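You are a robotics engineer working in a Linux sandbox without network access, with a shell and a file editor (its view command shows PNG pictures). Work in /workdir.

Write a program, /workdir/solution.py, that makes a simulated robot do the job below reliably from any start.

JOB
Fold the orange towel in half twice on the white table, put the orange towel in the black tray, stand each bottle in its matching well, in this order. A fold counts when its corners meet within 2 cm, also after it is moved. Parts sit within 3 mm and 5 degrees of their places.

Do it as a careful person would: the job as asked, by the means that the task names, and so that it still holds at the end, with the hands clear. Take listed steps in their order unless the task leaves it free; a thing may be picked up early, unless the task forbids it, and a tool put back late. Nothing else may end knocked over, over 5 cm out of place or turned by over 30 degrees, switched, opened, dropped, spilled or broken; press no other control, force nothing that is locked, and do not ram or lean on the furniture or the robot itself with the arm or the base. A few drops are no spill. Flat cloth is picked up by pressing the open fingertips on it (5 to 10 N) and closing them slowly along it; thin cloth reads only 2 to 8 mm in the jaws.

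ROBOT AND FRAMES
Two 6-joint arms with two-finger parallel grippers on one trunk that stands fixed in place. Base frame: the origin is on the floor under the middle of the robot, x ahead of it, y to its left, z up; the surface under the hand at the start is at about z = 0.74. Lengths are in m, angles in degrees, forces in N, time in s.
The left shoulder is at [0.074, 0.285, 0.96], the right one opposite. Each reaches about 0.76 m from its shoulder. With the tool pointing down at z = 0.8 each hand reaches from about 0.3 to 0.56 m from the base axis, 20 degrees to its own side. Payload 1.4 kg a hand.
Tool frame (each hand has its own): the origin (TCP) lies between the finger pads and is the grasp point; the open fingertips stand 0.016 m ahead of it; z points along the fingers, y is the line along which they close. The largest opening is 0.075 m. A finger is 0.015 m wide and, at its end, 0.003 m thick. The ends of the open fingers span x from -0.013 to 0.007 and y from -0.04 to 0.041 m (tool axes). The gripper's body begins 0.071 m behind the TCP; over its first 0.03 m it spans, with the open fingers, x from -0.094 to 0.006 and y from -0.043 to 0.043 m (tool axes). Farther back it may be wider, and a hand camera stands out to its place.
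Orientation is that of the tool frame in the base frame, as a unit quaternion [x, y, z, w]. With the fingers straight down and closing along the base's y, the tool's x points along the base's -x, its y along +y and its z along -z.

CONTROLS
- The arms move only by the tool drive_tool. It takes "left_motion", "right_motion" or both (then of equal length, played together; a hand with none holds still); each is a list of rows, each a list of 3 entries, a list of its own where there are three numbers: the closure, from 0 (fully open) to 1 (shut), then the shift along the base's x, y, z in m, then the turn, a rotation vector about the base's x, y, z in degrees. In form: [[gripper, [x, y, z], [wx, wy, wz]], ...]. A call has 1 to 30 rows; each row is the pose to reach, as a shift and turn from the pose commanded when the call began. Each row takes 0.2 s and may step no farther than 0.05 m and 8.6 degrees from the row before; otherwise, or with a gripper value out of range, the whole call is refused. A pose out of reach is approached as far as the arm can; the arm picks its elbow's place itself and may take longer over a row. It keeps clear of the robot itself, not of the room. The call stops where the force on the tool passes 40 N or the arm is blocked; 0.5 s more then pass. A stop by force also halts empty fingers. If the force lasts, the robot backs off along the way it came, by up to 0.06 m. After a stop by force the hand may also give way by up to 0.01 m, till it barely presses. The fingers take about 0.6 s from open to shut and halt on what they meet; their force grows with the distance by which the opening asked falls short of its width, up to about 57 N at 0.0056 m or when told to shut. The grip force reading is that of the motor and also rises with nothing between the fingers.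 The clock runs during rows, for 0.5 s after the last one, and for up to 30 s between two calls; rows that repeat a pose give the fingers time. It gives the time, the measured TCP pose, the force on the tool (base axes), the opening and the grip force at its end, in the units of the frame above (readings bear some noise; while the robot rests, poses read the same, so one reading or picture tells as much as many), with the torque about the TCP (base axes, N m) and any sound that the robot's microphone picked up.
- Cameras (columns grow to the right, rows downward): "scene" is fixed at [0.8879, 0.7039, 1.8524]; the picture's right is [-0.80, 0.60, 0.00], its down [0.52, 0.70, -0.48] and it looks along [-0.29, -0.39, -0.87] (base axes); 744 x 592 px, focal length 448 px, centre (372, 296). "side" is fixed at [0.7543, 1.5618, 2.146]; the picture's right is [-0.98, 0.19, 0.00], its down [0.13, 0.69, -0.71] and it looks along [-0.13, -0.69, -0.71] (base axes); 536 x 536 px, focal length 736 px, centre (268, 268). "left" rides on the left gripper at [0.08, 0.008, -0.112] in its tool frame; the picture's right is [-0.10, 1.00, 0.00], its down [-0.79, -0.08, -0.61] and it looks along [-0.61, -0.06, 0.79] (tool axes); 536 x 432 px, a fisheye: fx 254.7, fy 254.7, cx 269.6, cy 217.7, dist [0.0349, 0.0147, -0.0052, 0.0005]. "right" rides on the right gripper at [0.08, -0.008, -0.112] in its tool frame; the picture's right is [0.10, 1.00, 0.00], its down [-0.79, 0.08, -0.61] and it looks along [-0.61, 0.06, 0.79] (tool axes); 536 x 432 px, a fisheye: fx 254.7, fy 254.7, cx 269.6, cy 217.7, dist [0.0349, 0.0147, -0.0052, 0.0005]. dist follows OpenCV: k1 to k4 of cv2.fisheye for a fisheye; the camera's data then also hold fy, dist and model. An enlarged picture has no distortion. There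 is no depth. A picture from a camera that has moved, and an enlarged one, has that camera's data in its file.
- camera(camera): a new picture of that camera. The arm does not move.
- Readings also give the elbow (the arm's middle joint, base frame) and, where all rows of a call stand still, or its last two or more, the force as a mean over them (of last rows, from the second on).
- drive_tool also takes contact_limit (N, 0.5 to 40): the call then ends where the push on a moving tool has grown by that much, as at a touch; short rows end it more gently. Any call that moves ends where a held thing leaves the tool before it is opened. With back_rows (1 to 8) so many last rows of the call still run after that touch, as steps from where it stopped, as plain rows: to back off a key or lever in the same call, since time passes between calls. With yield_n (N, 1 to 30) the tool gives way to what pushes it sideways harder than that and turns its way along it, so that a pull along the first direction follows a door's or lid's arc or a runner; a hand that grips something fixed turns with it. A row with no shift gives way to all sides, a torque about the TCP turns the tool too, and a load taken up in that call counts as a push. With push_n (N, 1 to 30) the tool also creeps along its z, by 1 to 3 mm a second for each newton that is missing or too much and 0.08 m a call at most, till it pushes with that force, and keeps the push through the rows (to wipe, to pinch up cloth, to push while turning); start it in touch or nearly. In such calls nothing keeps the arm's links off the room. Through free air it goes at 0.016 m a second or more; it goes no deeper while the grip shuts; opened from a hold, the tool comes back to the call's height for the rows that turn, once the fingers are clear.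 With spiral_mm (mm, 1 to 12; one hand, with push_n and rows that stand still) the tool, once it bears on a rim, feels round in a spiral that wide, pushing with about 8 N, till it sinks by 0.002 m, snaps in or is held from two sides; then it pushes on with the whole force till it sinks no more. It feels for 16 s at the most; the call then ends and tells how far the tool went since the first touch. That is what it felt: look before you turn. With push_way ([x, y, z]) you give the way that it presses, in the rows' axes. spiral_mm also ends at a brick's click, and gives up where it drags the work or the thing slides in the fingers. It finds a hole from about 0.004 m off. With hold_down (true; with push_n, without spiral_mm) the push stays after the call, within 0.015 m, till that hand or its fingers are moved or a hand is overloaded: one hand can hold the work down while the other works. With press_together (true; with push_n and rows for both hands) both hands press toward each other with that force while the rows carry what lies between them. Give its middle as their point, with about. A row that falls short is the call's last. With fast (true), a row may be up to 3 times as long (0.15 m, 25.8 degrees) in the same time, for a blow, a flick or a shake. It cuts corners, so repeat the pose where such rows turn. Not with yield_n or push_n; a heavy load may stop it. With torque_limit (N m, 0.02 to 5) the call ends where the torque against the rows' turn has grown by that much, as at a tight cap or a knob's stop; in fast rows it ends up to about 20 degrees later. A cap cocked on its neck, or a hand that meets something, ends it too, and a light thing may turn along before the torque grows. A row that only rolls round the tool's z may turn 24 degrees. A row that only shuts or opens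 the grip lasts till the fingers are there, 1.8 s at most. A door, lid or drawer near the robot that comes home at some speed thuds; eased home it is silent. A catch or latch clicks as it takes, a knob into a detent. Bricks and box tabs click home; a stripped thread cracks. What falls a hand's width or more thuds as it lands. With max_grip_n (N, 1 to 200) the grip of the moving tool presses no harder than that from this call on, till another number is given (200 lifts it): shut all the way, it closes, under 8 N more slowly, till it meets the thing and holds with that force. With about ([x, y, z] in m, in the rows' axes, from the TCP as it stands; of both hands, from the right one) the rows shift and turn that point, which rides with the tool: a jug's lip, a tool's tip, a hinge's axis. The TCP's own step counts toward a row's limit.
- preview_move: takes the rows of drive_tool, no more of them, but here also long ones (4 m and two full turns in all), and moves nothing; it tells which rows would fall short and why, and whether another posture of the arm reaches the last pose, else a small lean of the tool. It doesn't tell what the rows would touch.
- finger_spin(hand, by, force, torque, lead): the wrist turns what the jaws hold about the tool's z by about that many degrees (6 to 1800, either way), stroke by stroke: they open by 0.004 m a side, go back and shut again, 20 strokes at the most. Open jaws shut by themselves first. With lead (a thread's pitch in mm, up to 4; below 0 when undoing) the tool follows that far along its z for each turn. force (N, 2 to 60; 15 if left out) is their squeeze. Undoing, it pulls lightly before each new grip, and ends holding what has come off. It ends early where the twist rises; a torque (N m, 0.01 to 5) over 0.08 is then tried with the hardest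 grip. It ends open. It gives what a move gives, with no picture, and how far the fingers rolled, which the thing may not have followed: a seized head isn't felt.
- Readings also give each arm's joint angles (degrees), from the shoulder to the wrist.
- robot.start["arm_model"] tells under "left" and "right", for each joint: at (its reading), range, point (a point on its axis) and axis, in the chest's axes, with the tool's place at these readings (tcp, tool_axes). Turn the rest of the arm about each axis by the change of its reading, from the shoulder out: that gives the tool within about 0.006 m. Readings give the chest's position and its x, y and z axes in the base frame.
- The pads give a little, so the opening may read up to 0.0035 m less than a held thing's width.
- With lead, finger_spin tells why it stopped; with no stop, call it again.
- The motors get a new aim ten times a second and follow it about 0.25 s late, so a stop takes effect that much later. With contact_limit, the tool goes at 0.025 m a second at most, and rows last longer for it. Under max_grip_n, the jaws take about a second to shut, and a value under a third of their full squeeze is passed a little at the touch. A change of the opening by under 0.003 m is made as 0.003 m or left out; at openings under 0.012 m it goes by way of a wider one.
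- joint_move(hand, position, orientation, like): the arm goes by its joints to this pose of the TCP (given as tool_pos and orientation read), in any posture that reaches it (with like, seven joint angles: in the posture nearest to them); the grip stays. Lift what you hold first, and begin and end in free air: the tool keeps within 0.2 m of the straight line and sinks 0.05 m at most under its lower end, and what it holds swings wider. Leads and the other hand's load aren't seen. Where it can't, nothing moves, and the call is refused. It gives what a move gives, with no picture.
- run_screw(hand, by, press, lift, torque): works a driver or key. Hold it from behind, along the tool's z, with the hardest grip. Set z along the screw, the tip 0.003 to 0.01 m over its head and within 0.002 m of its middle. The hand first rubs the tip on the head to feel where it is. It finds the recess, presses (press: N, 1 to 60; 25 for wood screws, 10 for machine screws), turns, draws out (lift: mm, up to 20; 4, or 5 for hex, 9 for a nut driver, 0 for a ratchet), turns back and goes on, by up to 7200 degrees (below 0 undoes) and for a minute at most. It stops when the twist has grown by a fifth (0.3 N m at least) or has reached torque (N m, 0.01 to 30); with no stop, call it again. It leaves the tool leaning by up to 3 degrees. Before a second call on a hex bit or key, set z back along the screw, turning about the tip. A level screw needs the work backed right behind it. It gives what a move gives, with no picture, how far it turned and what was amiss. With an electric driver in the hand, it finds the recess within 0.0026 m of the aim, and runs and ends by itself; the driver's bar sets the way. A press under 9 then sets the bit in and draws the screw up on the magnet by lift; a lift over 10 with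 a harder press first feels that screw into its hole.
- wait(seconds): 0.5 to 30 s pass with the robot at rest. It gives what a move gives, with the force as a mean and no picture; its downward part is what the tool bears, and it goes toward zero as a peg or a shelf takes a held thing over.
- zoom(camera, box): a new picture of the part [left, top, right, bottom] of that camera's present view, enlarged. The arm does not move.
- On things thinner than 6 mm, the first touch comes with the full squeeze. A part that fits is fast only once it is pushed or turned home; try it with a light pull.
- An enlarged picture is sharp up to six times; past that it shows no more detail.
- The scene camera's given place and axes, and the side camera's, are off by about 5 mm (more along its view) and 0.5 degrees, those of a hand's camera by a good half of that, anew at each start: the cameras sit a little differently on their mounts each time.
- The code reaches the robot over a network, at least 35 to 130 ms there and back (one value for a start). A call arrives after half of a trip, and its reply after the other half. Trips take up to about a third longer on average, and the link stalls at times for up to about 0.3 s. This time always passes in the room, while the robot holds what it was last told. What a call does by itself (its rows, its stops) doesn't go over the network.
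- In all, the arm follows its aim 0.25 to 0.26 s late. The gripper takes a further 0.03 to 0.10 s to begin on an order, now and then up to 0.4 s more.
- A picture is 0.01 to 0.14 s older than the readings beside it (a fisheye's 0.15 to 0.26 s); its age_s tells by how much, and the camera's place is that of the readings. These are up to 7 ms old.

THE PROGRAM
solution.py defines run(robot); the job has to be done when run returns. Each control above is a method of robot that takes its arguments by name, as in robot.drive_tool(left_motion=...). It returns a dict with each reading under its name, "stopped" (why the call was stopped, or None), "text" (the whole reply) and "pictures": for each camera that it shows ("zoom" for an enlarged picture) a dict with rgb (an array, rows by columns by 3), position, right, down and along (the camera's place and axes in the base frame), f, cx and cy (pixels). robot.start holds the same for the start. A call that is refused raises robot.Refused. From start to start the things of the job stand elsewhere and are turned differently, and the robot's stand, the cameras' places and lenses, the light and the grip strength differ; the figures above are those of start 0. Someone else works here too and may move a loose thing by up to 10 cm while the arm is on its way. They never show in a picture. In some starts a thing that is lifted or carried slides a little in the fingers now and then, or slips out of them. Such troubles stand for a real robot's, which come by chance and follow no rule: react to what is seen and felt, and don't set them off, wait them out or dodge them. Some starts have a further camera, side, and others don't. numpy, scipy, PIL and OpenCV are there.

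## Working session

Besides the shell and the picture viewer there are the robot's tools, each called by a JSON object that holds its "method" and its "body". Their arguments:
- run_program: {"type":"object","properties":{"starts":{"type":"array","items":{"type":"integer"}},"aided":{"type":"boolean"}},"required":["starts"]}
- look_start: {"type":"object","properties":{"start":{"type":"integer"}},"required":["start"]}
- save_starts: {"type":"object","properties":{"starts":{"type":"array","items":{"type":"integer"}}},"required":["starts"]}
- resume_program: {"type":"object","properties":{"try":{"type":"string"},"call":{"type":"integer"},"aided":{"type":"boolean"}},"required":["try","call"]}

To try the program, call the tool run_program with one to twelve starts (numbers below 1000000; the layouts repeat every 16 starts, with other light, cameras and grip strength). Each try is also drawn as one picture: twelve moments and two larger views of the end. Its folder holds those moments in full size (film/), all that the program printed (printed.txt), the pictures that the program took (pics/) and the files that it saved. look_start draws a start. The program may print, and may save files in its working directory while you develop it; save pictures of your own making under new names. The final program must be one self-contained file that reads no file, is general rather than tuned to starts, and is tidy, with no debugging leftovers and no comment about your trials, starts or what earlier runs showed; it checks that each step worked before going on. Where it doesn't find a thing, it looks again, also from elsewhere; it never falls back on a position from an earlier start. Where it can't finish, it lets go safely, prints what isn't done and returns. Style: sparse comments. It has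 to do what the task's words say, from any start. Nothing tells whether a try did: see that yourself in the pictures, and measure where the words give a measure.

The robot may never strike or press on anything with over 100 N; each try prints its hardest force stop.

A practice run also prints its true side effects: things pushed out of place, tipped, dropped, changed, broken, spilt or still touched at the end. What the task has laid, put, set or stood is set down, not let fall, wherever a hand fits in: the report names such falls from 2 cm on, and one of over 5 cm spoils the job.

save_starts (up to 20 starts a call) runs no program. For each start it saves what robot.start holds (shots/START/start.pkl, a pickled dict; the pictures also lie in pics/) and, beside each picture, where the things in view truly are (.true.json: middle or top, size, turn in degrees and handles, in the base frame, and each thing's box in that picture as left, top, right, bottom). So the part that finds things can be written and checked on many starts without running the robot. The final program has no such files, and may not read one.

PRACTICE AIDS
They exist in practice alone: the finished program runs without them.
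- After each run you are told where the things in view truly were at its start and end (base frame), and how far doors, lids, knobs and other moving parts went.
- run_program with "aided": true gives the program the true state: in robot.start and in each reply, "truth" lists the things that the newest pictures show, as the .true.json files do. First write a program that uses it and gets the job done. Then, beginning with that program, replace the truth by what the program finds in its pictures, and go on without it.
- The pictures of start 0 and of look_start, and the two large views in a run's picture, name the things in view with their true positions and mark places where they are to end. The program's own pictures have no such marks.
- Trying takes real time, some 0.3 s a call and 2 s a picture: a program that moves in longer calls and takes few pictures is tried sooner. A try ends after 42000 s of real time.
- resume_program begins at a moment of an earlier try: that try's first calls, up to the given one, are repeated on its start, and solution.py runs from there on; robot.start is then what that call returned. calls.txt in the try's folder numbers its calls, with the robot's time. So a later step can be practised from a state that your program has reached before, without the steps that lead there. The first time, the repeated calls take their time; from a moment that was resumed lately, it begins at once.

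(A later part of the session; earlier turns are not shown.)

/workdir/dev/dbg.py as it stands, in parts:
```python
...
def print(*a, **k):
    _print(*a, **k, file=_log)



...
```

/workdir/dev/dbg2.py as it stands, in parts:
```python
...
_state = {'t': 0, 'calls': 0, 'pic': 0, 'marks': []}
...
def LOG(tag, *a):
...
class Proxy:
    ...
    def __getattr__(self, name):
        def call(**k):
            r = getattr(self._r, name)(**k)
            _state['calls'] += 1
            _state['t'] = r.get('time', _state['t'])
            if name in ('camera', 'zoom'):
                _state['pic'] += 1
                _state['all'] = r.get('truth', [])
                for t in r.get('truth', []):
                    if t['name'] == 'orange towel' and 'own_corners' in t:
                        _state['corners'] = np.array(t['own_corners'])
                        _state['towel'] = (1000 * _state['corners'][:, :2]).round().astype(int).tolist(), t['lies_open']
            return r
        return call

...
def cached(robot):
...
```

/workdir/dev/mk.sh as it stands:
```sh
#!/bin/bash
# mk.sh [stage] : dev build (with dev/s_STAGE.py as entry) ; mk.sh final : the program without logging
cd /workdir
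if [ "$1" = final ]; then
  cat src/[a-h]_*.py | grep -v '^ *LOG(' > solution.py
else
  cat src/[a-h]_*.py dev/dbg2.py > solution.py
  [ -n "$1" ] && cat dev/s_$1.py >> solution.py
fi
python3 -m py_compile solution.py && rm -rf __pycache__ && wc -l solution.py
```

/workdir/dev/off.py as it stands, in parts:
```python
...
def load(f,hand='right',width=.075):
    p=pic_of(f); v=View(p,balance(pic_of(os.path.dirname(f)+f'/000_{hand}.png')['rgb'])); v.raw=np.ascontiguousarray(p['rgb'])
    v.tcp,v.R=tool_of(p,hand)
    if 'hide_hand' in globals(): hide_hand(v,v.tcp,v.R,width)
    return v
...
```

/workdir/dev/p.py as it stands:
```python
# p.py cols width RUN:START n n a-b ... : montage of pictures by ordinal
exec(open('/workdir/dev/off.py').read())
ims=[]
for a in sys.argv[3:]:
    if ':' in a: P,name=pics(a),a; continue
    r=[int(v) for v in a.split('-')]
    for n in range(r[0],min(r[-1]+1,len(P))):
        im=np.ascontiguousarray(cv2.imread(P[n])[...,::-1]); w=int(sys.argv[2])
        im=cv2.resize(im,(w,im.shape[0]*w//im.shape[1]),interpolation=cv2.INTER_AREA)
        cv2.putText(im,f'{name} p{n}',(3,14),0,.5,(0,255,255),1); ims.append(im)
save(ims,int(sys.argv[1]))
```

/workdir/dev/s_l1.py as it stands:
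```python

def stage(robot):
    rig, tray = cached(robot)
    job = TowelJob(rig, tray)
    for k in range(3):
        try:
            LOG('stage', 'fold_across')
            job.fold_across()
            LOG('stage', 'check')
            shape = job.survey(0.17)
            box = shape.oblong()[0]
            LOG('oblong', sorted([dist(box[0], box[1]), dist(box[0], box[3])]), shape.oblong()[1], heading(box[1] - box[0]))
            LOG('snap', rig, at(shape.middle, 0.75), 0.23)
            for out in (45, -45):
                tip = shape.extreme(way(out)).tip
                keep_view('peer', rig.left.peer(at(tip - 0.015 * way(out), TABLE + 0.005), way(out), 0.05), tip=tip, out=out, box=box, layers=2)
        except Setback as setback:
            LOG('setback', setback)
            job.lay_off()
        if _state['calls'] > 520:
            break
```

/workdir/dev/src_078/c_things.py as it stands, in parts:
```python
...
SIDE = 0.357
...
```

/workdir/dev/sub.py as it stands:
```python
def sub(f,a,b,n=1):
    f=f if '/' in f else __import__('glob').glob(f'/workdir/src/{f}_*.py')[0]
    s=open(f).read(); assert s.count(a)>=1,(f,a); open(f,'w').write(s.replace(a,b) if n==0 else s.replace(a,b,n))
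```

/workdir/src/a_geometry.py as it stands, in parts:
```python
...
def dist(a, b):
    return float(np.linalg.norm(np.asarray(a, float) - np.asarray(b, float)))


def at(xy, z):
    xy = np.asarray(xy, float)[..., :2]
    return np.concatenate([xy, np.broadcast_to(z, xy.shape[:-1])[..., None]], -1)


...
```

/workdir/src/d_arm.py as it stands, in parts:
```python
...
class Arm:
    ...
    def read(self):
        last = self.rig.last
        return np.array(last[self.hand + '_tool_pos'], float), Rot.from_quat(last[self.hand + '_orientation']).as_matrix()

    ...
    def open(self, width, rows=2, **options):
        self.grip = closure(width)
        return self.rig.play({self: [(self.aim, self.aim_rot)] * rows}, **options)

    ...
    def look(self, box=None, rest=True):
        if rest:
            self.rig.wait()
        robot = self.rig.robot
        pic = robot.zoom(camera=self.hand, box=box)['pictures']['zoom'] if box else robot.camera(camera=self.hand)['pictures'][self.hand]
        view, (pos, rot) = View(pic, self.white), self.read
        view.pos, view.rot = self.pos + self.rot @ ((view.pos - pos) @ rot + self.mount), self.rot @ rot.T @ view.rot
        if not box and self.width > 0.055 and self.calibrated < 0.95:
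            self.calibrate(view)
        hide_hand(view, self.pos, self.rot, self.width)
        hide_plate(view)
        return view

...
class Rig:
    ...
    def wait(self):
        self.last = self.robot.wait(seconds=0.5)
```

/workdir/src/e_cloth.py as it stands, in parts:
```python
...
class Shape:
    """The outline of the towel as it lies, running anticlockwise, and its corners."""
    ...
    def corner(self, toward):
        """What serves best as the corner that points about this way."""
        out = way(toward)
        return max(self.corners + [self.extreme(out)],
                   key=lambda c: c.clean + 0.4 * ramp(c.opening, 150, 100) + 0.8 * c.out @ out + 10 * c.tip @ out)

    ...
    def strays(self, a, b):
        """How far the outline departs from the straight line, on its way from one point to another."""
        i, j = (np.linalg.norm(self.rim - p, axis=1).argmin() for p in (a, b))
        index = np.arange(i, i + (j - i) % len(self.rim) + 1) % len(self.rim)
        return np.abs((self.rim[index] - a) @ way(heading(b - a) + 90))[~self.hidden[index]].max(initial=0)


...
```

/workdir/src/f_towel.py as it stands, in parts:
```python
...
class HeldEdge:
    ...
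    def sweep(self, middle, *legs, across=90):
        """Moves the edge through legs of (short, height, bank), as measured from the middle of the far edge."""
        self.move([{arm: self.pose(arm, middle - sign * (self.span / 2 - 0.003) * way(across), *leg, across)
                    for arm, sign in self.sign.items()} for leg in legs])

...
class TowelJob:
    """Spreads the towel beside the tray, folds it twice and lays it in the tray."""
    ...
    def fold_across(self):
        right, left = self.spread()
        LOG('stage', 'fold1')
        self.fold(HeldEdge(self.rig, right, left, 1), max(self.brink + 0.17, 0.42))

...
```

View /tmp/m.png

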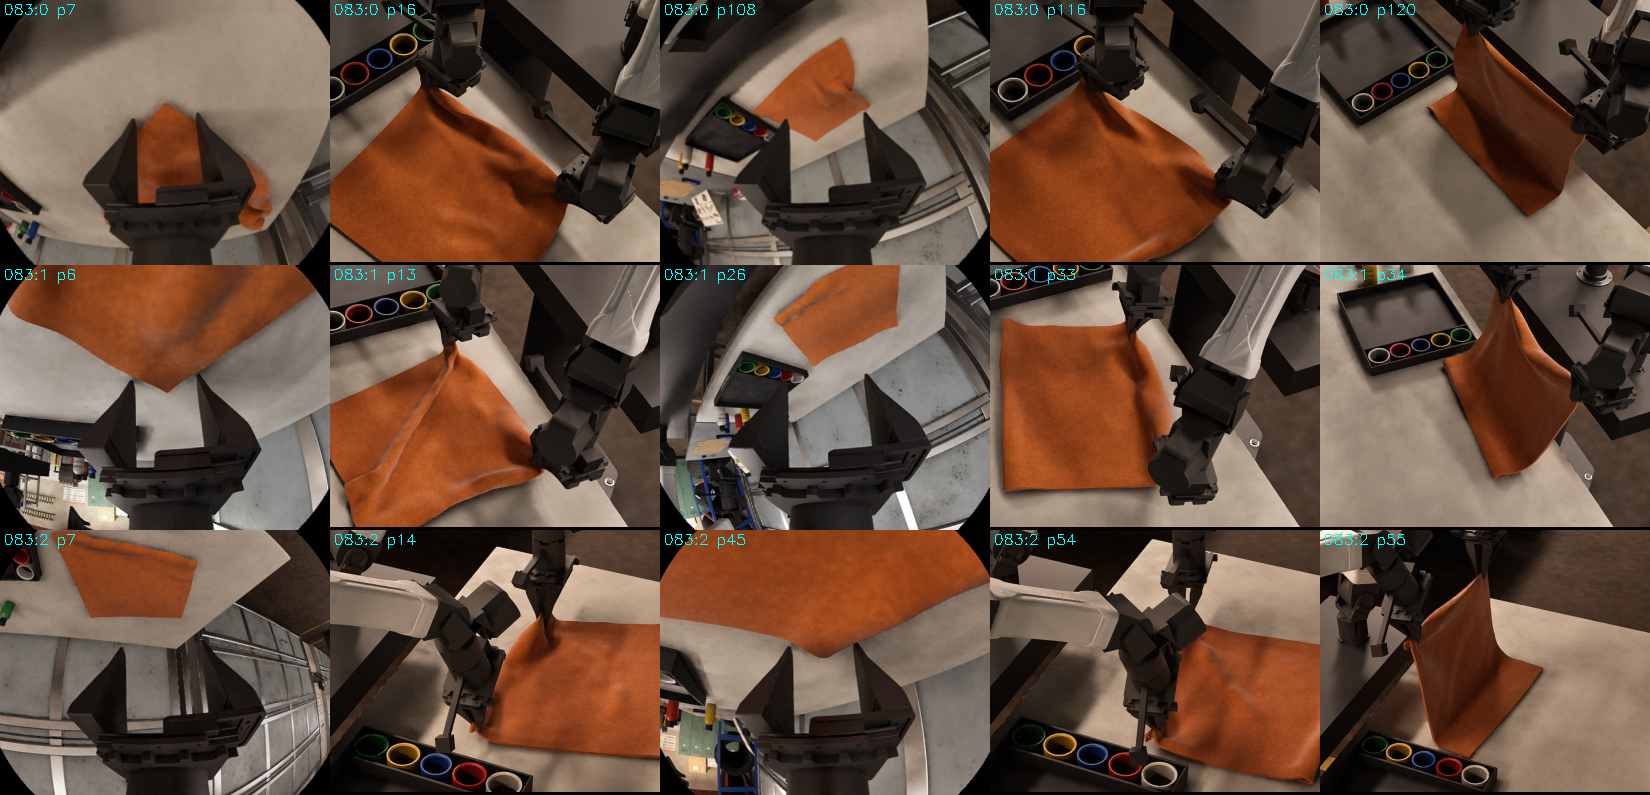

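```bash
cd /workdir && python3 dev/p.py 5 330 083:0 8 17 20 23 25 083:1 7 14 17 19 40 083:2 8 15 17 19 60
```

```text
(no output)
```

View /tmp/m.png

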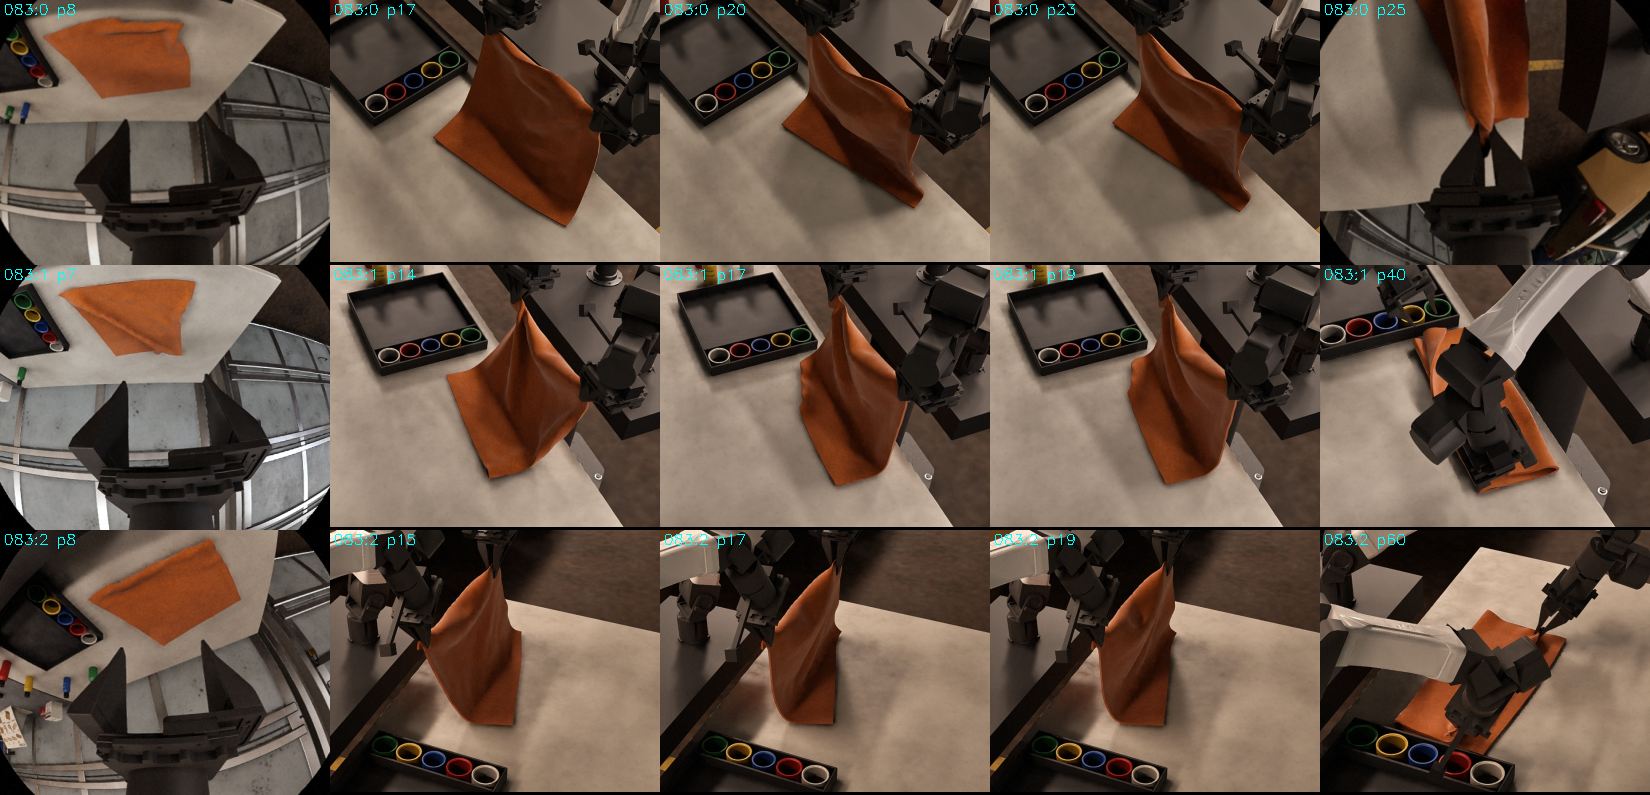

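```bash
cd /workdir && awk -F'[][ ]' '$2>=235 && $2<=317' runs/083_start2/log.txt | grep -v raw | cut -c1-200 | head -30; python3 dev/p.py 4 400 083:2 46 48 51 54 55 60 61 64
```

```text
[237 p44] hover left [  3.7 -17.4]
[241 p45] touch left floor 0.7479 miss [ 2.6 -1.2] False (-3.3000 0.5000 7.1000)
[243 p45] shut left [ 3.  -1.2  1.8] (-5.4000 0.3000 6.8000)
[244 p45] held left 0.0022
[251 p46] shape 0.9150 0.0000 (((303 508) (366 155) (622 203) (655 555)) 0.9300)
[251 p46] stage fold1
[256 p47] hover right [ 5.5 -0.4]
[260 p48] touch right floor 0.7464 miss [-1.5 14.5] False (-3.3000 -3.5000 5.0000)
[265 p49] touch right floor 0.7470 miss [-1.4 -7.9] False (-0.6000 -2.3000 3.9000)
[270 p50] touch right floor 0.7472 miss [2.9 2.6] False (-0.1000 0.5000 4.5000)
[275 p51] touch right floor 0.7469 miss [-0.1959  0.3821] True (-1.9000 -1.2000 4.3000)
[277 p51] shut right [7.9 9.9 4.6] (-1.0000 -2.1000 3.0000)
[278 p51] held right 0.0059
[282 p52] hover left [-11.4 -11.3]
[286 p53] touch left floor 0.7448 miss [-2.   0.7] False (-1.0000 -0.9000 8.9000)
[287 p53] shut left [10.4  1.8  3. ] (-0.4000 -0.4000 9.1000)
[288 p53] held left 0.0108
[288 p53] insets (0.0262 0.0221) 0.3358
[289 p54] snap (600 196 743) (-224 -31 14) (627 545 743) (-311 -54 17)
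[292 p55] snap (388 158 743) (-146 32 201) (432 509 743) (-171 24 193)
[295 p56] lower right [0.42   0.1839] (([0.3827 0.1616] 1.0000))
[297 p57] lower left [0.42   0.5409] (([0.4118 0.5129] 1.0000))
[297 p57] edge 0.3525 85.2661
[301 p58] lower right [9.3 5.5] [ -5.  -15.3  -7.7]
[303 p59] lower left [-2.9  1.8] [ 1.7  9.1 -2.6]
[304 p59] tips (([-50.9  19.8  18.6] 0.0057 -23 32) ([-57.1 -27.2  17.2] 0.0057 -28 -1))
[305 p60] snap (397 153 743) (-68 2 17) (421 507 743) (-49 -8 17)
[308 p61] snap (400 148 743) (-67 -12 25) (429 502 743) (-63 -16 20)
[310 p61] stage check
[316 p63] mount left [-3.6  3.9  0. ] 0.9333
```

View /tmp/m.png

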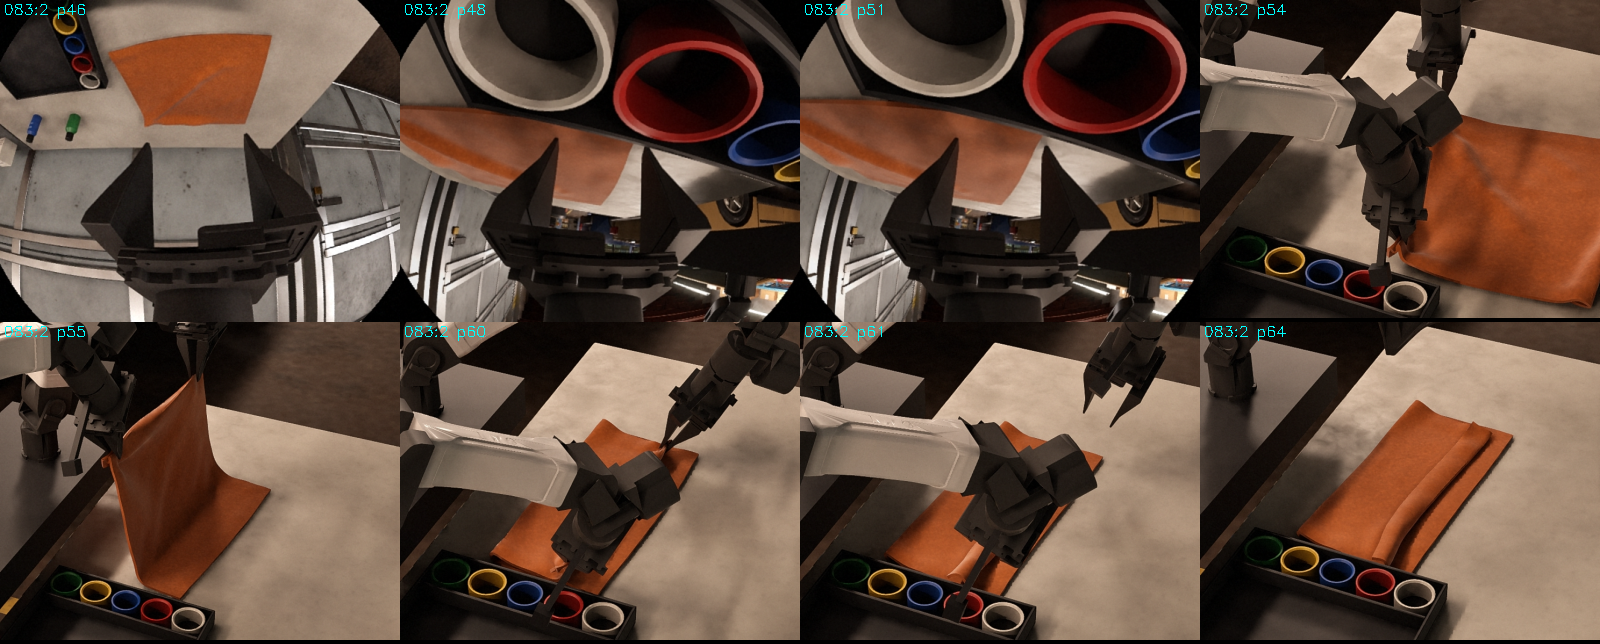

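```bash
cd /workdir && cp -r src dev/src_083 && python3 - <<'E'
exec(open('dev/sub.py').read())
sub('f', """                self.rig.wait()
                self.sweep(end, (-0.03""", """                self.rig.wait()
                LOG('snap', self.rig, at(end, 0.93), 0.28)
                LOG('hands', [1000 * arm.tips for arm in self.sign])
                self.sweep(end, (-0.03""")
s=open('dev/dbg2.py').read()
s=s.replace("""                for t in r.get('truth', []):
""","""                for t in r.get('truth', []):
                    if t['name'] == 'black tray' and 'centre' in t:
                        if dist(t['centre'], _state.setdefault('tray', t['centre'])) > 0.0015:
                            LOG('traymoved', 1000 * (np.array(t['centre']) - _state['tray']))
                            _state['tray'] = t['centre']
""")
open('dev/dbg2.py','w').write(s)
open('dev/s_h1.py','w').write('''

def stage(robot):
    rig, tray = cached(robot)
    job = TowelJob(rig, tray)
    try:
        LOG('stage', 'fold_across')
        job.fold_across()
    except Setback as setback:
        LOG('setback', setback)
''')
E
dev/mk.sh h1; for s in 3 4 5 6 7 8 10 11 13; do grep -B1 "stage fold1" runs/083_start$s/log.txt | head -1 | python3 -c "
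import sys,re,numpy as np
l=sys.stdin.read(); C=np.array(re.findall(r'\((-?\d+) (-?\d+)\)',l),float)
print($s,l.split()[3],[round(np.linalg.norm(C[i]-C[j])) for i,j in ((0,1),(1,2),(2,3),(3,0),(0,2),(1,3))],C.astype(int).tolist())"; done
```

```text
1978 solution.py
3 0.8831 [359, 339, 331, 357, 502, 477] [[319, 421], [347, 63], [686, 78], [676, 409]]
4 0.9182 [356, 349, 347, 347, 480, 510] [[396, 409], [366, 54], [715, 51], [743, 397]]
5 0.9274 [358, 349, 350, 359, 503, 498] [[288, 349], [325, -7], [673, 25], [646, 374]]
6 0.8959 [357, 346, 351, 358, 502, 496] [[307, 400], [340, 45], [685, 70], [664, 420]]
7 0.9185 [346, 341, 358, 355, 490, 500] [[350, 469], [314, 125], [653, 84], [704, 438]]
8 0.9559 [358, 350, 348, 356, 506, 492] [[322, 518], [341, 161], [691, 172], [678, 520]]
10 0.8872 [358, 349, 349, 359, 502, 498] [[300, 502], [336, 146], [684, 178], [658, 526]]
11 0.9056 [342, 343, 355, 355, 487, 499] [[349, 472], [348, 130], [691, 125], [704, 480]]
13 0.8615 [343, 342, 321, 353, 474, 487] [[387, 372], [364, 30], [706, 22], [739, 341]]
```

{"method": "run_program", "body": {"starts": [0,2], "aided": true}}

```text
start 0: the program ran to its end; ended at 247 s after 166 calls; force stops 0; side effects: none; picture: runs/084_start0/film.png
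truly, at the start (base frame, m): orange towel middle [0.423, 0.229, 0.76], its own corners [[0.398, 0.278, 0.743], [0.293, 0.218, 0.743], [0.557, 0.095, 0.746], [0.434, 0.325, 0.747]], 35% lying open; white table top [0.55, 0.065, 0.74], turned -90.0 degrees; black tray top [0.37, -0.158, 0.744], turned -90.0 degrees; glaze bottle middle [0.266, -0.332, 0.795], turned 4.0 degrees; polish bottle middle [0.383, -0.345, 0.795], turned -53.0 degrees; sealant bottle middle [0.661, -0.224, 0.79], turned -32.0 degrees; compound bottle middle [0.274, -0.435, 0.79], turned 103.0 degrees; wax bottle middle [0.682, -0.352, 0.785], turned -171.0 degrees; black tray middle [0.37, -0.125, 0.755], turned -90.0 degrees
truly, at the end (base frame, m): orange towel middle [0.344, 0.255, 0.746], its own corners [[0.418, 0.429, 0.751], [0.441, 0.084, 0.757], [0.441, 0.087, 0.747], [0.421, 0.438, 0.744]], 52% lying open; white table top [0.55, 0.065, 0.74], turned -90.0 degrees; black tray top [0.37, -0.158, 0.744], turned -90.0 degrees; glaze bottle middle [0.266, -0.332, 0.795], turned 4.0 degrees; polish bottle middle [0.383, -0.345, 0.795], turned -53.0 degrees; sealant bottle middle [0.661, -0.224, 0.79], turned -32.0 degrees; compound bottle middle [0.274, -0.435, 0.79], turned 103.0 degrees; wax bottle middle [0.682, -0.352, 0.785], turned -171.0 degrees; black tray middle [0.37, -0.125, 0.755], turned -90.0 degrees

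start 2: the program ran to its end; ended at 271 s after 197 calls; force stops 0; side effects: none; picture: runs/084_start2/film.png
truly, at the start (base frame, m): orange towel middle [0.401, 0.299, 0.761], its own corners [[0.381, 0.376, 0.743], [0.305, 0.28, 0.743], [0.555, 0.202, 0.746], [0.42, 0.399, 0.753]], 31% lying open; white table top [0.5, 0.165, 0.74], turned -90.0 degrees; black tray top [0.32, -0.058, 0.744], turned -90.0 degrees; glaze bottle middle [0.23, -0.24, 0.795], turned -153.0 degrees; polish bottle middle [0.319, -0.304, 0.795], turned 35.0 degrees; sealant bottle middle [0.592, -0.2, 0.79], turned -62.0 degrees; compound bottle middle [0.459, -0.337, 0.79], turned 74.0 degrees; wax bottle middle [0.611, -0.043, 0.785], turned -3.0 degrees; black tray middle [0.32, -0.025, 0.755], turned -90.0 degrees; timing belt middle [0.38, -0.685, 0.751], turned 0.0 degrees; brown kit box lid flap middle [0.335, -0.791, 0.741], turned to 0.0 degrees (shut 90.0, open 0.0)
truly, at the end (base frame, m): orange towel middle [0.355, 0.336, 0.747], its own corners [[0.41, 0.491, 0.756], [0.419, 0.151, 0.758], [0.429, 0.162, 0.743], [0.459, 0.509, 0.746]], 51% lying open; white table top [0.5, 0.165, 0.74], turned -90.0 degrees; black tray top [0.32, -0.058, 0.744], turned -90.0 degrees; glaze bottle middle [0.23, -0.24, 0.795], turned -153.0 degrees; polish bottle middle [0.319, -0.304, 0.795], turned 35.0 degrees; sealant bottle middle [0.592, -0.2, 0.79], turned -62.0 degrees; compound bottle middle [0.459, -0.337, 0.79], turned 74.0 degrees; wax bottle middle [0.611, -0.043, 0.785], turned -3.0 degrees; timing belt middle [0.38, -0.685, 0.751], turned 0.0 degrees
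truly, parts that move: brown kit box lid flap turns from 90 (shut) to 0 (open) degrees: 0 at the start, 0 to 0 on the way, 0 at the end
```

```bash
cd /workdir && W=260 python3 dev/sum.py 084; grep -h "snap\|hands\|traymoved\|lower\|held" runs/084_start*/log.txt | cut -c1-150
```

```text
== 084_start0
  2/p0 fold_across: 35 L 68 NR 94 FR 99 NL 91 FL 99 NR 96
  121/p21 fold1:
== 084_start2
  2/p0 fold_across: 31 L 56 NR 62 FR 85 NL 85 NR 94 FR 98 NL 90
  142/p25 fold1:
[16 p3] held left 0.0115
[37 p7] held left 0.0040
[55 p10] held left 0.0025
[73 p13] held left 0.0040
[96 p17] held left 0.0037
[114 p20] held left 0.0040
[133 p23] held right 0.0045
[144 p25] held left 0.0145
[145 p26] snap (636 104 749) (-313 -31 22) (596 460 744) (-313 -53 22)
[148 p27] snap (422 83 750) (-191 -4 195) (425 437 744) (-188 -9 195)
[151 p28] lower right [0.42   0.0747] (([0.434  0.0868] 1.0000))
[153 p29] lower left [0.42   0.4317] (([0.4226 0.4383] 1.0000))
[157 p30] lower right [-1.8 -2.1] [ 0.3 -9.6 -3.7]
[159 p31] lower left [1.2 2.2] [-1.   5.2 -2.3]
[161 p32] snap (422 83 750) (-56 -10 13) (422 438 744) (-67 -23 8)
[164 p33] snap (422 83 748) (1 -4 9) (422 438 744) (-4 -10 10)
[16 p3] held left 0.0100
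[33 p6] call left  [ 0.8  1.  14.6] 0.4000 stopped in row 6 (left hand): the held thing left the tool; the commanded pose is now the measured one
[35 p6] held left 0.0038
[56 p10] held left 0.0024
[71 p12] held left 0.0062
[90 p16] call left  [0.3 0.9 8. ] 0.4000 stopped in row 3 (left hand): the held thing left the tool; the commanded pose is now the measured one
[92 p16] held left 0.0038
[118 p21] held left 0.0027
[135 p24] held left 0.0049
[159 p28] held right 0.0046
[175 p31] held left 0.0027
[176 p32] snap (643 165 747) (-305 28 18) (644 522 746) (-301 20 16)
[179 p33] snap (426 161 747) (-172 31 201) (447 515 746) (-176 15 201)
[182 p34] lower right [0.42   0.1839] (([0.4217 0.168 ] 1.0000))
[184 p35] lower left [0.42   0.5409] (([0.4281 0.5187] 1.0000))
[188 p36] lower right None [-0.7 -1.4 -2.8]
[190 p37] lower left [0.7 3.7] [-0.6 -1.8  0.3]
[192 p38] snap (427 161 748) (-53 -6 9) (449 514 746) (-54 -10 15)
[195 p39] snap (427 161 743) (-9 -10 15) (460 509 746) (-50 -18 11)
```

```bash
cd /workdir && ls runs/084_start2/ runs/084_start2/film | head -40; python3 dev/p.py 4 400 084:2 30 31 32 33 37 38 39; cp /tmp/m.png /tmp/m1.png; sed -n '/stage fold1/,$p' runs/084_start2/log.txt | grep -v raw | cut -c1-170
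```

```text
runs/084_start2/:
calls.txt
film
film.png
log.txt
marks.pkl
pics
printed.txt
solution.py

runs/084_start2/film:
00_0s.png
01_21s.png
02_40s.png
03_56s.png
04_74s.png
05_91s.png
06_118s.png
07_141s.png
08_167s.png
09_200s.png
10_236s.png
11_271s.png
[142 p25] stage fold1
[147 p26] mount right [ 1.5 -1.6  0. ] 0.9667
[147 p26] hover right [2.6 5.9]
[151 p27] touch right floor 0.7472 miss [ 4.7 -9.1] False (-2.7000 -5.2000 5.2000)
[156 p28] touch right floor 0.7471 miss [-1.0549  0.5852] False (-1.3000 -1.4000 4.5000)
[158 p28] shut right [6.8 9.4 4.9] (-1.3000 -1.1000 3.3000)
[159 p28] held right 0.0046
[163 p29] hover left [-17.5  -1.8]
[167 p30] touch left floor 0.7456 miss [-2.6  5.3] False (-1.4000 -1.2000 8.0000)
[172 p31] touch left floor 0.7461 miss [-2.5 -0.5] False (-0.5000 -0.7000 6.4000)
[174 p31] shut left [-16.2  -1.2  -0. ] (-3.4000 -0.4000 8.5000)
[175 p31] held left 0.0027
[175 p31] insets (0.0269 0.0232) 0.3498
[176 p32] snap (643 165 747) (-305 28 18) (644 522 746) (-301 20 16)
[179 p33] snap (426 161 747) (-172 31 201) (447 515 746) (-176 15 201)
[182 p34] lower right [0.42   0.1839] (([0.4217 0.168 ] 1.0000))
[184 p35] lower left [0.42   0.5409] (([0.4281 0.5187] 1.0000))
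[184 p35] edge 0.3508 88.9540
[188 p36] lower right None [-0.7 -1.4 -2.8]
[190 p37] lower left [0.7 3.7] [-0.6 -1.8  0.3]
[191 p37] tips (([-52.5  16.7  14.5] 0.0046 -20 31) ([-53.9 -29.1  15.5] 0.0027 -24 0))
[192 p38] snap (427 161 748) (-53 -6 9) (449 514 746) (-54 -10 15)
[195 p39] snap (427 161 743) (-9 -10 15) (460 509 746) (-50 -18 11)
[197 p39] end 271.4000
```

View /tmp/m.png

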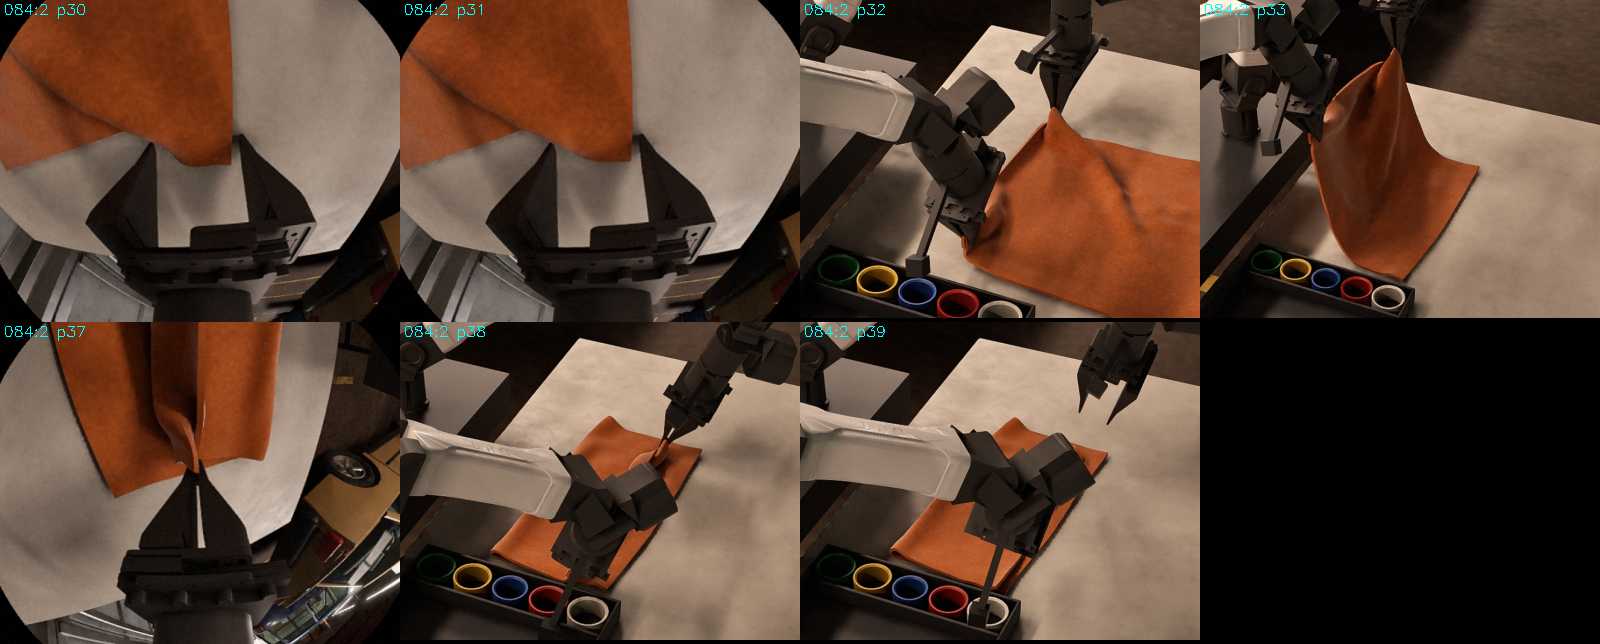

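```bash
cd /workdir && cat > dev/pl.py <<'E'
# pl.py RUN... : first spreading of each start, true side lengths after each pull
import sys,glob,re,numpy as np,math
for run in sys.argv[1:]:
  for d in sorted(glob.glob(f'/workdir/runs/{run}_start*'),key=lambda d:int(d.split('start')[-1])):
    print('==',d.split('/')[-1]); C=None; line=''
    for l in open(d+'/log.txt'):
        if 'stage fold1' in l or 'hoist' in l: break
        if '] shape' in l:
            t=l.split(); C=np.array(re.findall(r'\((-?\d+) (-?\d+)\)',l),float)
            if len(C)!=4: continue
            if line: print(line)
            rel=C-C.mean(0); k=np.argmin(rel.sum(1)); 
            o=[(k+i)%4 for i in range(4)]
            if C[o[1]][1]-C[o[1]][0]<C[o[3]][1]-C[o[3]][0]: o=[o[0],o[3],o[2],o[1]]
            C=C[o]; e=C[1]-C[0]
            line=f" {t[1][:-1]:4} {t[-1].strip(')')[2:4]} "+' '.join(f'{357-np.linalg.norm(C[i]-C[j]):3.0f}' for i,j in ((0,1),(1,2),(2,3),(3,0)))+' |'+' '.join(f'{505-np.linalg.norm(C[i]-C[j]):3.0f}' for i,j in ((0,2),(1,3)))+f" NR{C[0].astype(int)} h{math.degrees(math.atan2(e[1],e[0])):.0f}"
        if '] pull' in l and C is not None and len(C)==4:
            v=np.array(re.findall(r'-?\d+\.\d*',l.split('pull')[1]),float); tip,clean,goal=1000*v[1:3],v[3],1000*v[4:6]
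            i=np.linalg.norm(C-tip,axis=1).argmin(); dg=C[i]-C[(i+2)%4]; mv=goal-tip
            a=(math.degrees(math.atan2(mv[1],mv[0])-math.atan2(dg[1],dg[0]))+180)%360-180
            line+=f"  -> {l.split()[4]} c{clean:.1f} off{np.linalg.norm(C[i]-tip):.0f} len{np.linalg.norm(mv):.0f} ang{a:.0f}"
    print(line)
E
python3 dev/pl.py 083 084
```

```text
== 083_start0
 p2   35 236 298  96  66 |328 263 NR[293 218] h30  -> L c0.0 off37 len332 ang17
 p5   68  34 305   8   5 |136 156 NR[323 438] h21  -> NR c1.0 off10 len364 ang70
 p8   89  16 109   2  15 |  3 106 NR[315  61] h89
== 083_start1
 p2   31 232 293 141 101 |321 311 NR[380 297] h21  -> L c0.0 off48 len236 ang-62
 p4   68  15  14 220   1 | 74 114 NR[582 158] h134  -> NR c1.0 off7 len281 ang-65
 p7   75  14  22 119  17 | 39  88 NR[330  91] h94
== 083_start2
 p2   31 235 312 118  95 |340 259 NR[305 280] h52  -> L c0.0 off35 len362 ang-81
 p4   66  23 303  16   5 |118 179 NR[321 458] h39  -> NR c1.0 off8 len277 ang52
 p8   87  13 135   3   6 | -3 133 NR[321 177] h83
== 083_start3
 p2   33 238 267 114  66 |315 216 NR[380 190] h82  -> L c0.0 off67 len229 ang12
 p4   63 137 101 134   4 |161 105 NR[494 184] h131  -> NR c1.0 off26 len202 ang-49
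 p7   83 117   2   2  14 |  7  98 NR[325  79] h100  -> FR c1.0 off32 len100 ang-55
 p10  88  89   2   3   5 | 20  53 NR[316  76] h94  -> NL c1.0 off16 len100 ang-73
 p13  90   3  78  -1  -2 | 34  24 NR[309  98] h83  -> FL c1.0 off25 len144 ang18
 p16  99   0   7   6  -1 | -3  11 NR[384 144] h97  -> NR c1.0 off19 len95 ang-6
 p19  96  12  -2  -1  13 | -9  26 NR[327  78] h96  -> FR c1.0 off35 len71 ang-37
 p25  93  -2  -0  26  18 | 28   3 NR[347  63] h94
== 083_start4
 p2   34 239 261 116  80 |293 285 NR[416 228] h32  -> L c0.0 off11 len198 ang30
 p4   70 175 105   4   8 | 73 205 NR[439 190] h69  -> NR c1.0 off17 len182 ang7
 p8   87  40 107   2  37 | -0 149 NR[383   7] h84  -> NL c0.2 off63 len189 ang-59
 p10  84  53 147   5   3 | 57 106 NR[271 240] h58  -> FR c1.0 off22 len145 ang11
 p13  91   3  29  14  10 | 43  -2 NR[341 128] h78  -> NR c1.0 off14 len108 ang72
 p16  96  16   0  -0  20 |  8  18 NR[356  27] h93  -> FL c1.0 off17 len45 ang-54
 p20  97   1  10  10   8 | -5  25 NR[366  54] h85
== 083_start5
 p2   30 231 286 115  75 |308 258 NR[250 215] h47  -> L c0.0 off9 len277 ang1
 p5   66 134  11  80   9 | 47 111 NR[311 187] h96  -> NR c1.0 off20 len176 ang41
 p9   93  18   0   5  17 |-11  41 NR[314  16] h106  -> FR c1.0 off25 len144 ang-43
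 p12  99  -1  -2   7   8 |  7   2 NR[325  -7] h96
== 083_start6
 p13  35 228 295  87  70 |315 255 NR[341 279] h35  -> L c0.0 off3 len222 ang24
 p15  78  80 182  15   2 | 76 158 NR[365 240] h74  -> NR c1.0 off8 len177 ang14
 p19  93  21  46   4  12 | -8  72 NR[314  74] h96  -> FR c1.0 off11 len134 ang-30
 p22  98   0  -1   6  11 |  9   3 NR[340  45] h95
== 083_start7
 p2   31 239 253 123  78 |296 235 NR[294 348] h75  -> L c0.0 off51 len177 ang-15
 p5   31 239 253 123  78 |296 235 NR[294 348] h75  -> L c0.0 off12 len210 ang-21
 p8   50 135 129 136  42 |154 161 NR[373 382] h90  -> NR c0.9 off9 len272 ang26
 p13  83  17 123  20  12 | 78  49 NR[320 117] h105  -> FL c0.0 off104 len126 ang-66
 p15  81  10  77  93   9 | 83  59 NR[382 171] h98  -> FR c1.0 off14 len157 ang-70
 p19  87   6   4  13  52 | 54   1 NR[368 161] h88  -> NR c1.0 off7 len71 ang-3
 p22  98  11   2  -1  16 |  5  15 NR[314 125] h84
== 083_start8
 p2   37 243 248 107  86 |308 212 NR[425 267] h93  -> L c0.0 off66 len240 ang20
 p4   62 125  66 137   6 |107 121 NR[515 290] h132  -> NR c1.0 off2 len232 ang-56
 p8   80 130   8   2   7 |  3 116 NR[310 187] h94  -> NL c1.0 off4 len125 ang-73
 p12  87  10 111   1  -0 | 14  79 NR[300 200] h84  -> FR c1.0 off8 len113 ang-20
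 p16  99  -1   1   9   7 | 13  -1 NR[341 161] h93
== 083_start10
 p2   36 238 244  97  67 |289 210 NR[282 376] h83  -> L c0.0 off98 len159 ang-16
 p5   39 238 187 103  65 |240 205 NR[282 376] h84  -> L c0.0 off1 len192 ang-21
 p7   68 109  48  72  10 | 60 108 NR[313 363] h90  -> NR c1.0 off7 len189 ang41
 p11  93  16   4   3  19 |-10  41 NR[317 174] h105  -> FR c1.0 off15 len148 ang-33
 p15  99  -1  -2   8   8 |  7   3 NR[336 146] h96
== 083_start11
 p2   32 225 310 103  74 |329 242 NR[368 296] h56  -> L c0.0 off87 len223 ang19
 p4   59 125 167 124   3 |140 174 NR[522 263] h104  -> NR c1.0 off8 len204 ang-35
 p8   83  58  74   3  12 |  0 118 NR[361 131] h85  -> NL c0.0 off25 len236 ang-58
 p10  83  54  70  13   3 | 70  33 NR[290 364] h70  -> FR c1.0 off10 len150 ang10
 p13  81  17  67  10  10 | 80  -1 NR[365 250] h75  -> NR c1.0 off7 len122 ang57
 p16  97  15   2   2  14 |  6  18 NR[348 130] h90
== 083_start13
 p2   29 238 325 153 119 |354 304 NR[363 152] h46  -> L c0.0 off41 len361 ang-87
 p5   46  99 129 283  25 |138 252 NR[581 169] h114  -> NR c1.0 off12 len262 ang-41
 p9   52  30 138 275  28 |125 250 NR[368  30] h80  -> FL c0.5 off51 len103 ang22
 p11  57  22 104 315  28 |145 238 NR[481  36] h99  -> NL c1.0 off1 len62 ang-3
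 p14  66  10  77 290  31 |154 179 NR[469  49] h106  -> NR c0.8 off10 len109 ang-45
 p17  68  13  62 219  32 | 88 169 NR[382  32] h93  -> FL c0.0 off42 len141 ang22
 p19  76   6  19 213  23 | 66 142 NR[510  94] h110  -> FR c1.0 off8 len187 ang102
 p22  64   9 209  65  29 |177  80 NR[427 251] h39  -> NR c1.0 off7 len234 ang62
 p25  91  14   4  36  15 | 18  31 NR[364  30] h86
== 084_start0
 p2   35 236 298  96  66 |328 263 NR[293 218] h30  -> L c0.0 off37 len331 ang17
 p5   68  57 295   7   6 |148 157 NR[318 443] h22  -> NR c1.0 off12 len371 ang70
 p8   94  30  73   2  16 |  1  91 NR[316  60] h94  -> FR c1.0 off10 len128 ang-28
 p11  99   3   3  10   6 | 10   6 NR[333  33] h97  -> NL c1.0 off6 len53 ang-67
 p14  91  27  26   0  -3 | 41  -4 NR[306  93] h91  -> FL c1.0 off10 len165 ang29
 p18  99  -1   9   8  -1 |  2   9 NR[390 137] h101  -> NR c1.0 off8 len109 ang-19
 p21  96  14  -1  -1  13 | -8  26 NR[308  69] h96
== 084_start2
 p2   31 235 312 118  95 |340 259 NR[305 280] h52  -> L c0.0 off28 len352 ang10
 p4   56  74 289 124  17 |154 297 NR[355 435] h42  -> NR c1.0 off10 len257 ang38
 p8   62  56 290  83   9 |137 258 NR[328 175] h75  -> FR c1.0 off14 len209 ang-40
 p11  85  36 171  10   7 | 73  98 NR[343 152] h78  -> NL c0.3 off60 len189 ang-33
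 p14  85  43 160   1  -1 | 72  85 NR[257 376] h67  -> NR c1.0 off13 len210 ang65
 p18  94  23  73  -1  14 |  6  76 NR[332 173] h102  -> FR c1.0 off19 len165 ang-39
 p22  98   4   5   9  11 | 16   5 NR[348 136] h98  -> NL c1.0 off10 len54 ang-71
 p25  90   5  59  -2  -3 | 45  -0 NR[316 199] h86
```

```bash
cd /workdir && cat > dev/fl.py <<'E'
import sys,glob,re,pickle
exec(open('/workdir/dev/off.py').read())
rows=[]
for run in sys.argv[1:]:
  for d in sorted(glob.glob(f'/workdir/runs/{run}_start*'),key=lambda d:int(d.split('start')[-1])):
    try: M=[m for m in pickle.load(open(d+'/marks.pkl','rb')) if m[1]=='shape']
    except Exception: continue
    L=[l for l in open(d+'/log.txt') if '] shape' in l]
    for m,l in zip(M,L):
        t=l.split(); C=np.array(re.findall(r'\((-?\d+) (-?\d+)\)',l),float)
        op=float(t[-1].strip(')'))
        if len(C)!=4 or op<.86: continue
        sh=Shape(m[2][0],m[2][1],float(t[3])*SIDE**2)
        cs=[sh.corner(o) for o in (225,315,45,135)]
        P=np.array([c.tip for c in cs])*1000
        T=C[[np.linalg.norm(C-p,axis=1).argmin() for p in P]]
        f=lambda Q:[357-np.linalg.norm(Q[i]-Q[(i+1)%4]) for i in range(4)]+[505-np.linalg.norm(Q[i]-Q[i+2]) for i in range(2)]
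        st=[1000*sh.strays(cs[i].tip,cs[(i+1)%4].tip) for i in range(4)]
        rows.append((max(f(T)[:4]),f"{d.split('/')[-1][:3]}:{d.split('start')[-1]:2} p{m[0]:<3} {op*100:3.0f} {100*float(t[3]):3.0f} T "+' '.join(f'{v:3.0f}' for v in f(T))+' M '+' '.join(f'{v:3.0f}' for v in f(P))+' s '+' '.join(f'{v:2.0f}' for v in st)+' c '+' '.join(f'{9*c.clean:.0f}' for c in cs)))
for r in sorted(rows): print(r[1])
E
cat dev/off.py | head -20; python3 dev/fl.py 083 084
```

```text
import sys,json,glob,os,pickle,time
exec(''.join(open(f).read() for f in sorted(glob.glob('/workdir/src/[a-h]*.py'))))
np.set_printoptions(precision=4,suppress=True,linewidth=200)
def pic_of(f):
    j=json.load(open(f[:-4]+'.json')); j['rgb']=cv2.imread(f)[...,::-1]; return j
def tool_of(pic,hand):
    s=1 if hand=='right' else -1
    r,a=unit([0.10*s,1.0,0]),unit([-0.61,0.06*s,0.79]); a=unit(a-r*(a@r)); M=np.array([r,np.cross(a,r),a]).T
    R=np.array([pic['right'],pic['down'],pic['along']]).T@M.T
    return np.array(pic['position'])-R@[.08,-.008*s,-.112],R
def load(f,hand='right',width=.075):
    p=pic_of(f); v=View(p,balance(pic_of(os.path.dirname(f)+f'/000_{hand}.png')['rgb'])); v.raw=np.ascontiguousarray(p['rgb'])
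    v.tcp,v.R=tool_of(p,hand)
    if 'hide_hand' in globals(): hide_hand(v,v.tcp,v.R,width)
    return v
def draw(v,lines,im=None,col=(0,255,255),k=1):
    im=cv2.resize(v.raw,None,fx=k,fy=k,interpolation=cv2.INTER_CUBIC) if im is None else im
    for p,s in lines: cv2.polylines(im,[(((v.project(p)+.5)*k-.5)*8).astype(np.int32)],False,col,1,cv2.LINE_AA,3)
    return im
def save(ims,cols,w=None,out='/tmp/m.png'):
083:3  p16   99  94 T  -1   6   7   0  -3  11 M  11  18  16   8  11  26 s  8  6  5  5 c 9 9 9 9
083:5  p12   99  93 T   8   7  -2  -1   7   2 M  19  21   6   7  20  18 s  7  8  8  7 c 9 8 9 9
083:10 p15   99  89 T   8   8  -2  -1   7   3 M  22  27  19  16  33  27 s  7 10  8  8 c 9 4 3 9
083:8  p16   99  96 T   7   9   1  -1  13  -1 M   8  14   8   3  21   3 s  4  7  6  5 c 9 4 6 9
084:0  p18   99  92 T  -1   8   9  -1   2   9 M   8  20  24   8  23  20 s  8  8  6  6 c 9 8 9 9
084:0  p11   99  89 T   6  10   3   3  10   6 M  24  49  35   8  33  50 s 16 13 10  5 c 7 0 0 9
083:4  p20   97  92 T   8  10  10   1  -5  25 M  15  22  15   5   8  33 s  6  9  4  6 c 9 7 7 9
084:2  p22   98  94 T  11   9   5   4  16   5 M  19  16  10   6  20  16 s  8  5 11  6 c 9 9 9 9
083:6  p22   98  90 T  11   6  -1   0   9   3 M  63  27  11  10  29  52 s  5 27 12  5 c 9 0 0 9
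083:3  p19   96  91 T  13  -1  -2  12  -9  26 M  25  12   6  17   4  39 s  5  5  4  8 c 9 9 9 9
084:0  p21   96  91 T  13  -1  -1  14  -8  26 M  20   8  11  23  10  35 s  7  4  7  8 c 9 6 9 9
083:11 p16   97  91 T  14   2   2  15   6  18 M  26  13  16  14  23  26 s 13  8 12  5 c 6 6 9 9
083:7  p22   98  92 T  16  -1   2  11   5  15 M  26  13  14  17  20  30 s  6 10 10  7 c 9 9 9 9
083:5  p9    93  87 T  17   5   0  18 -11  41 M  26  16  29  20   1  66 s 12  6  7 20 c 7 9 9 0
083:10 p11   93  87 T  19   3   4  16 -10  41 M  28  15  33  26   5  70 s  7  6  6 18 c 7 9 9 0
083:4  p16   96  91 T  20  -0   0  16   8  18 M  26  10  11  20  21  26 s 13  6 14  7 c 6 8 9 9
083:3  p25   93  88 T  18  26  -0  -2  28   3 M  36  79   7   6  58  35 s  7  8 29  7 c 9 0 0 9
084:0  p14   91  85 T  -3   0  26  27  41  -4 M   8  14  54  26  58  16 s  8  6 19  4 c 9 9 9 0
083:4  p13   91  86 T  10  14  29   3  43  -2 M   8  24  42   9  59   2 s  7 17 21  5 c 9 0 9 9
083:13 p25   91  86 T  15  36   4  14  18  31 M  27  46  12  19  31  44 s  4 31 22  4 c 8 7 9 9
083:6  p19   93  87 T  12   4  46  21  -8  72 M  21  13  37  30   6  67 s  8  4 12 11 c 7 9 9 0
083:7  p19   87  81 T  52  13   4   6  54   1 M  63  30  21  11  71  20 s 37  7  5 14 c 9 0 9 9
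084:2  p25   90  86 T  -3  -2  59   5  45  -0 M   7   8  64   9  52  12 s  6 11 41  5 c 9 9 9 5
084:2  p18   94  91 T  14  -1  73  23   6  76 M  22   6  59   9  11  58 s  8  8  6 27 c 9 9 9 0
084:0  p8    94  86 T  16   2  73  30   1  91 M  31  15  57  27  21  73 s 11  7 13 20 c 9 9 9 2
083:3  p13   90  86 T  -2  -1  78   3  34  24 M  11  10  84   7  42  39 s  6 11 46 15 c 9 9 9 0
083:0  p109  87  82 T   9  80  22  -0  79   6 M  14  59  30   5  67  13 s  5 10 38 13 c 5 4 2 9
083:2  p43   92  89 T  88   7   1  13  -5  90 M  56   8  16  17  12  58 s  6 27  5  8 c 9 7 9 9
083:3  p10   88  83 T   5   3   2  89  20  53 M  32  24   8  95  30  86 s 10 18 29 50 c 9 0 9 9
083:2  p46   93  92 T  97   3   2  -2  12  64 M  44   9  12   3  23  26 s 12 13  6  9 c 9 1 9 9
083:2  p40   92  92 T  97   7   7   1   4  80 M  42  10  16   8  17  37 s  6 14  4  7 c 9 9 9 9
083:4  p8    87  84 T  37   2 107  40  -0 149 M  44  10  84  17  12 100 s 13  6 13 35 c 9 9 9 2
083:0  p8    89  83 T  15   2 109  16   3 106 M  26  11  86  15  19  81 s 11 10 18 20 c 9 9 9 4
083:8  p12   87  84 T  -0   1 111  10  14  79 M   6   8 128   7  22  91 s  9 12 36 28 c 9 9 9 0
083:6  p67   90  85 T 126  -1  44  75 160  34 M 106  11  70  19 101  41 s 20  8 13 63 c 0 9 7 0
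083:6  p74   89  83 T 129   7  14  61 144  28 M 124  22  25   4  79  47 s  2  9  6 50 c 0 9 8 9
083:2  p8    87  82 T   6   3 135  13  -3 133 M  10   9  86   8   3  82 s  4  3  6  8 c 9 9 9 8
083:6  p70   86  80 T 154   2  22  79 147  60 M 150  15  39   5  79  68 s 24 15  6 41 c 0 9 9 0
```

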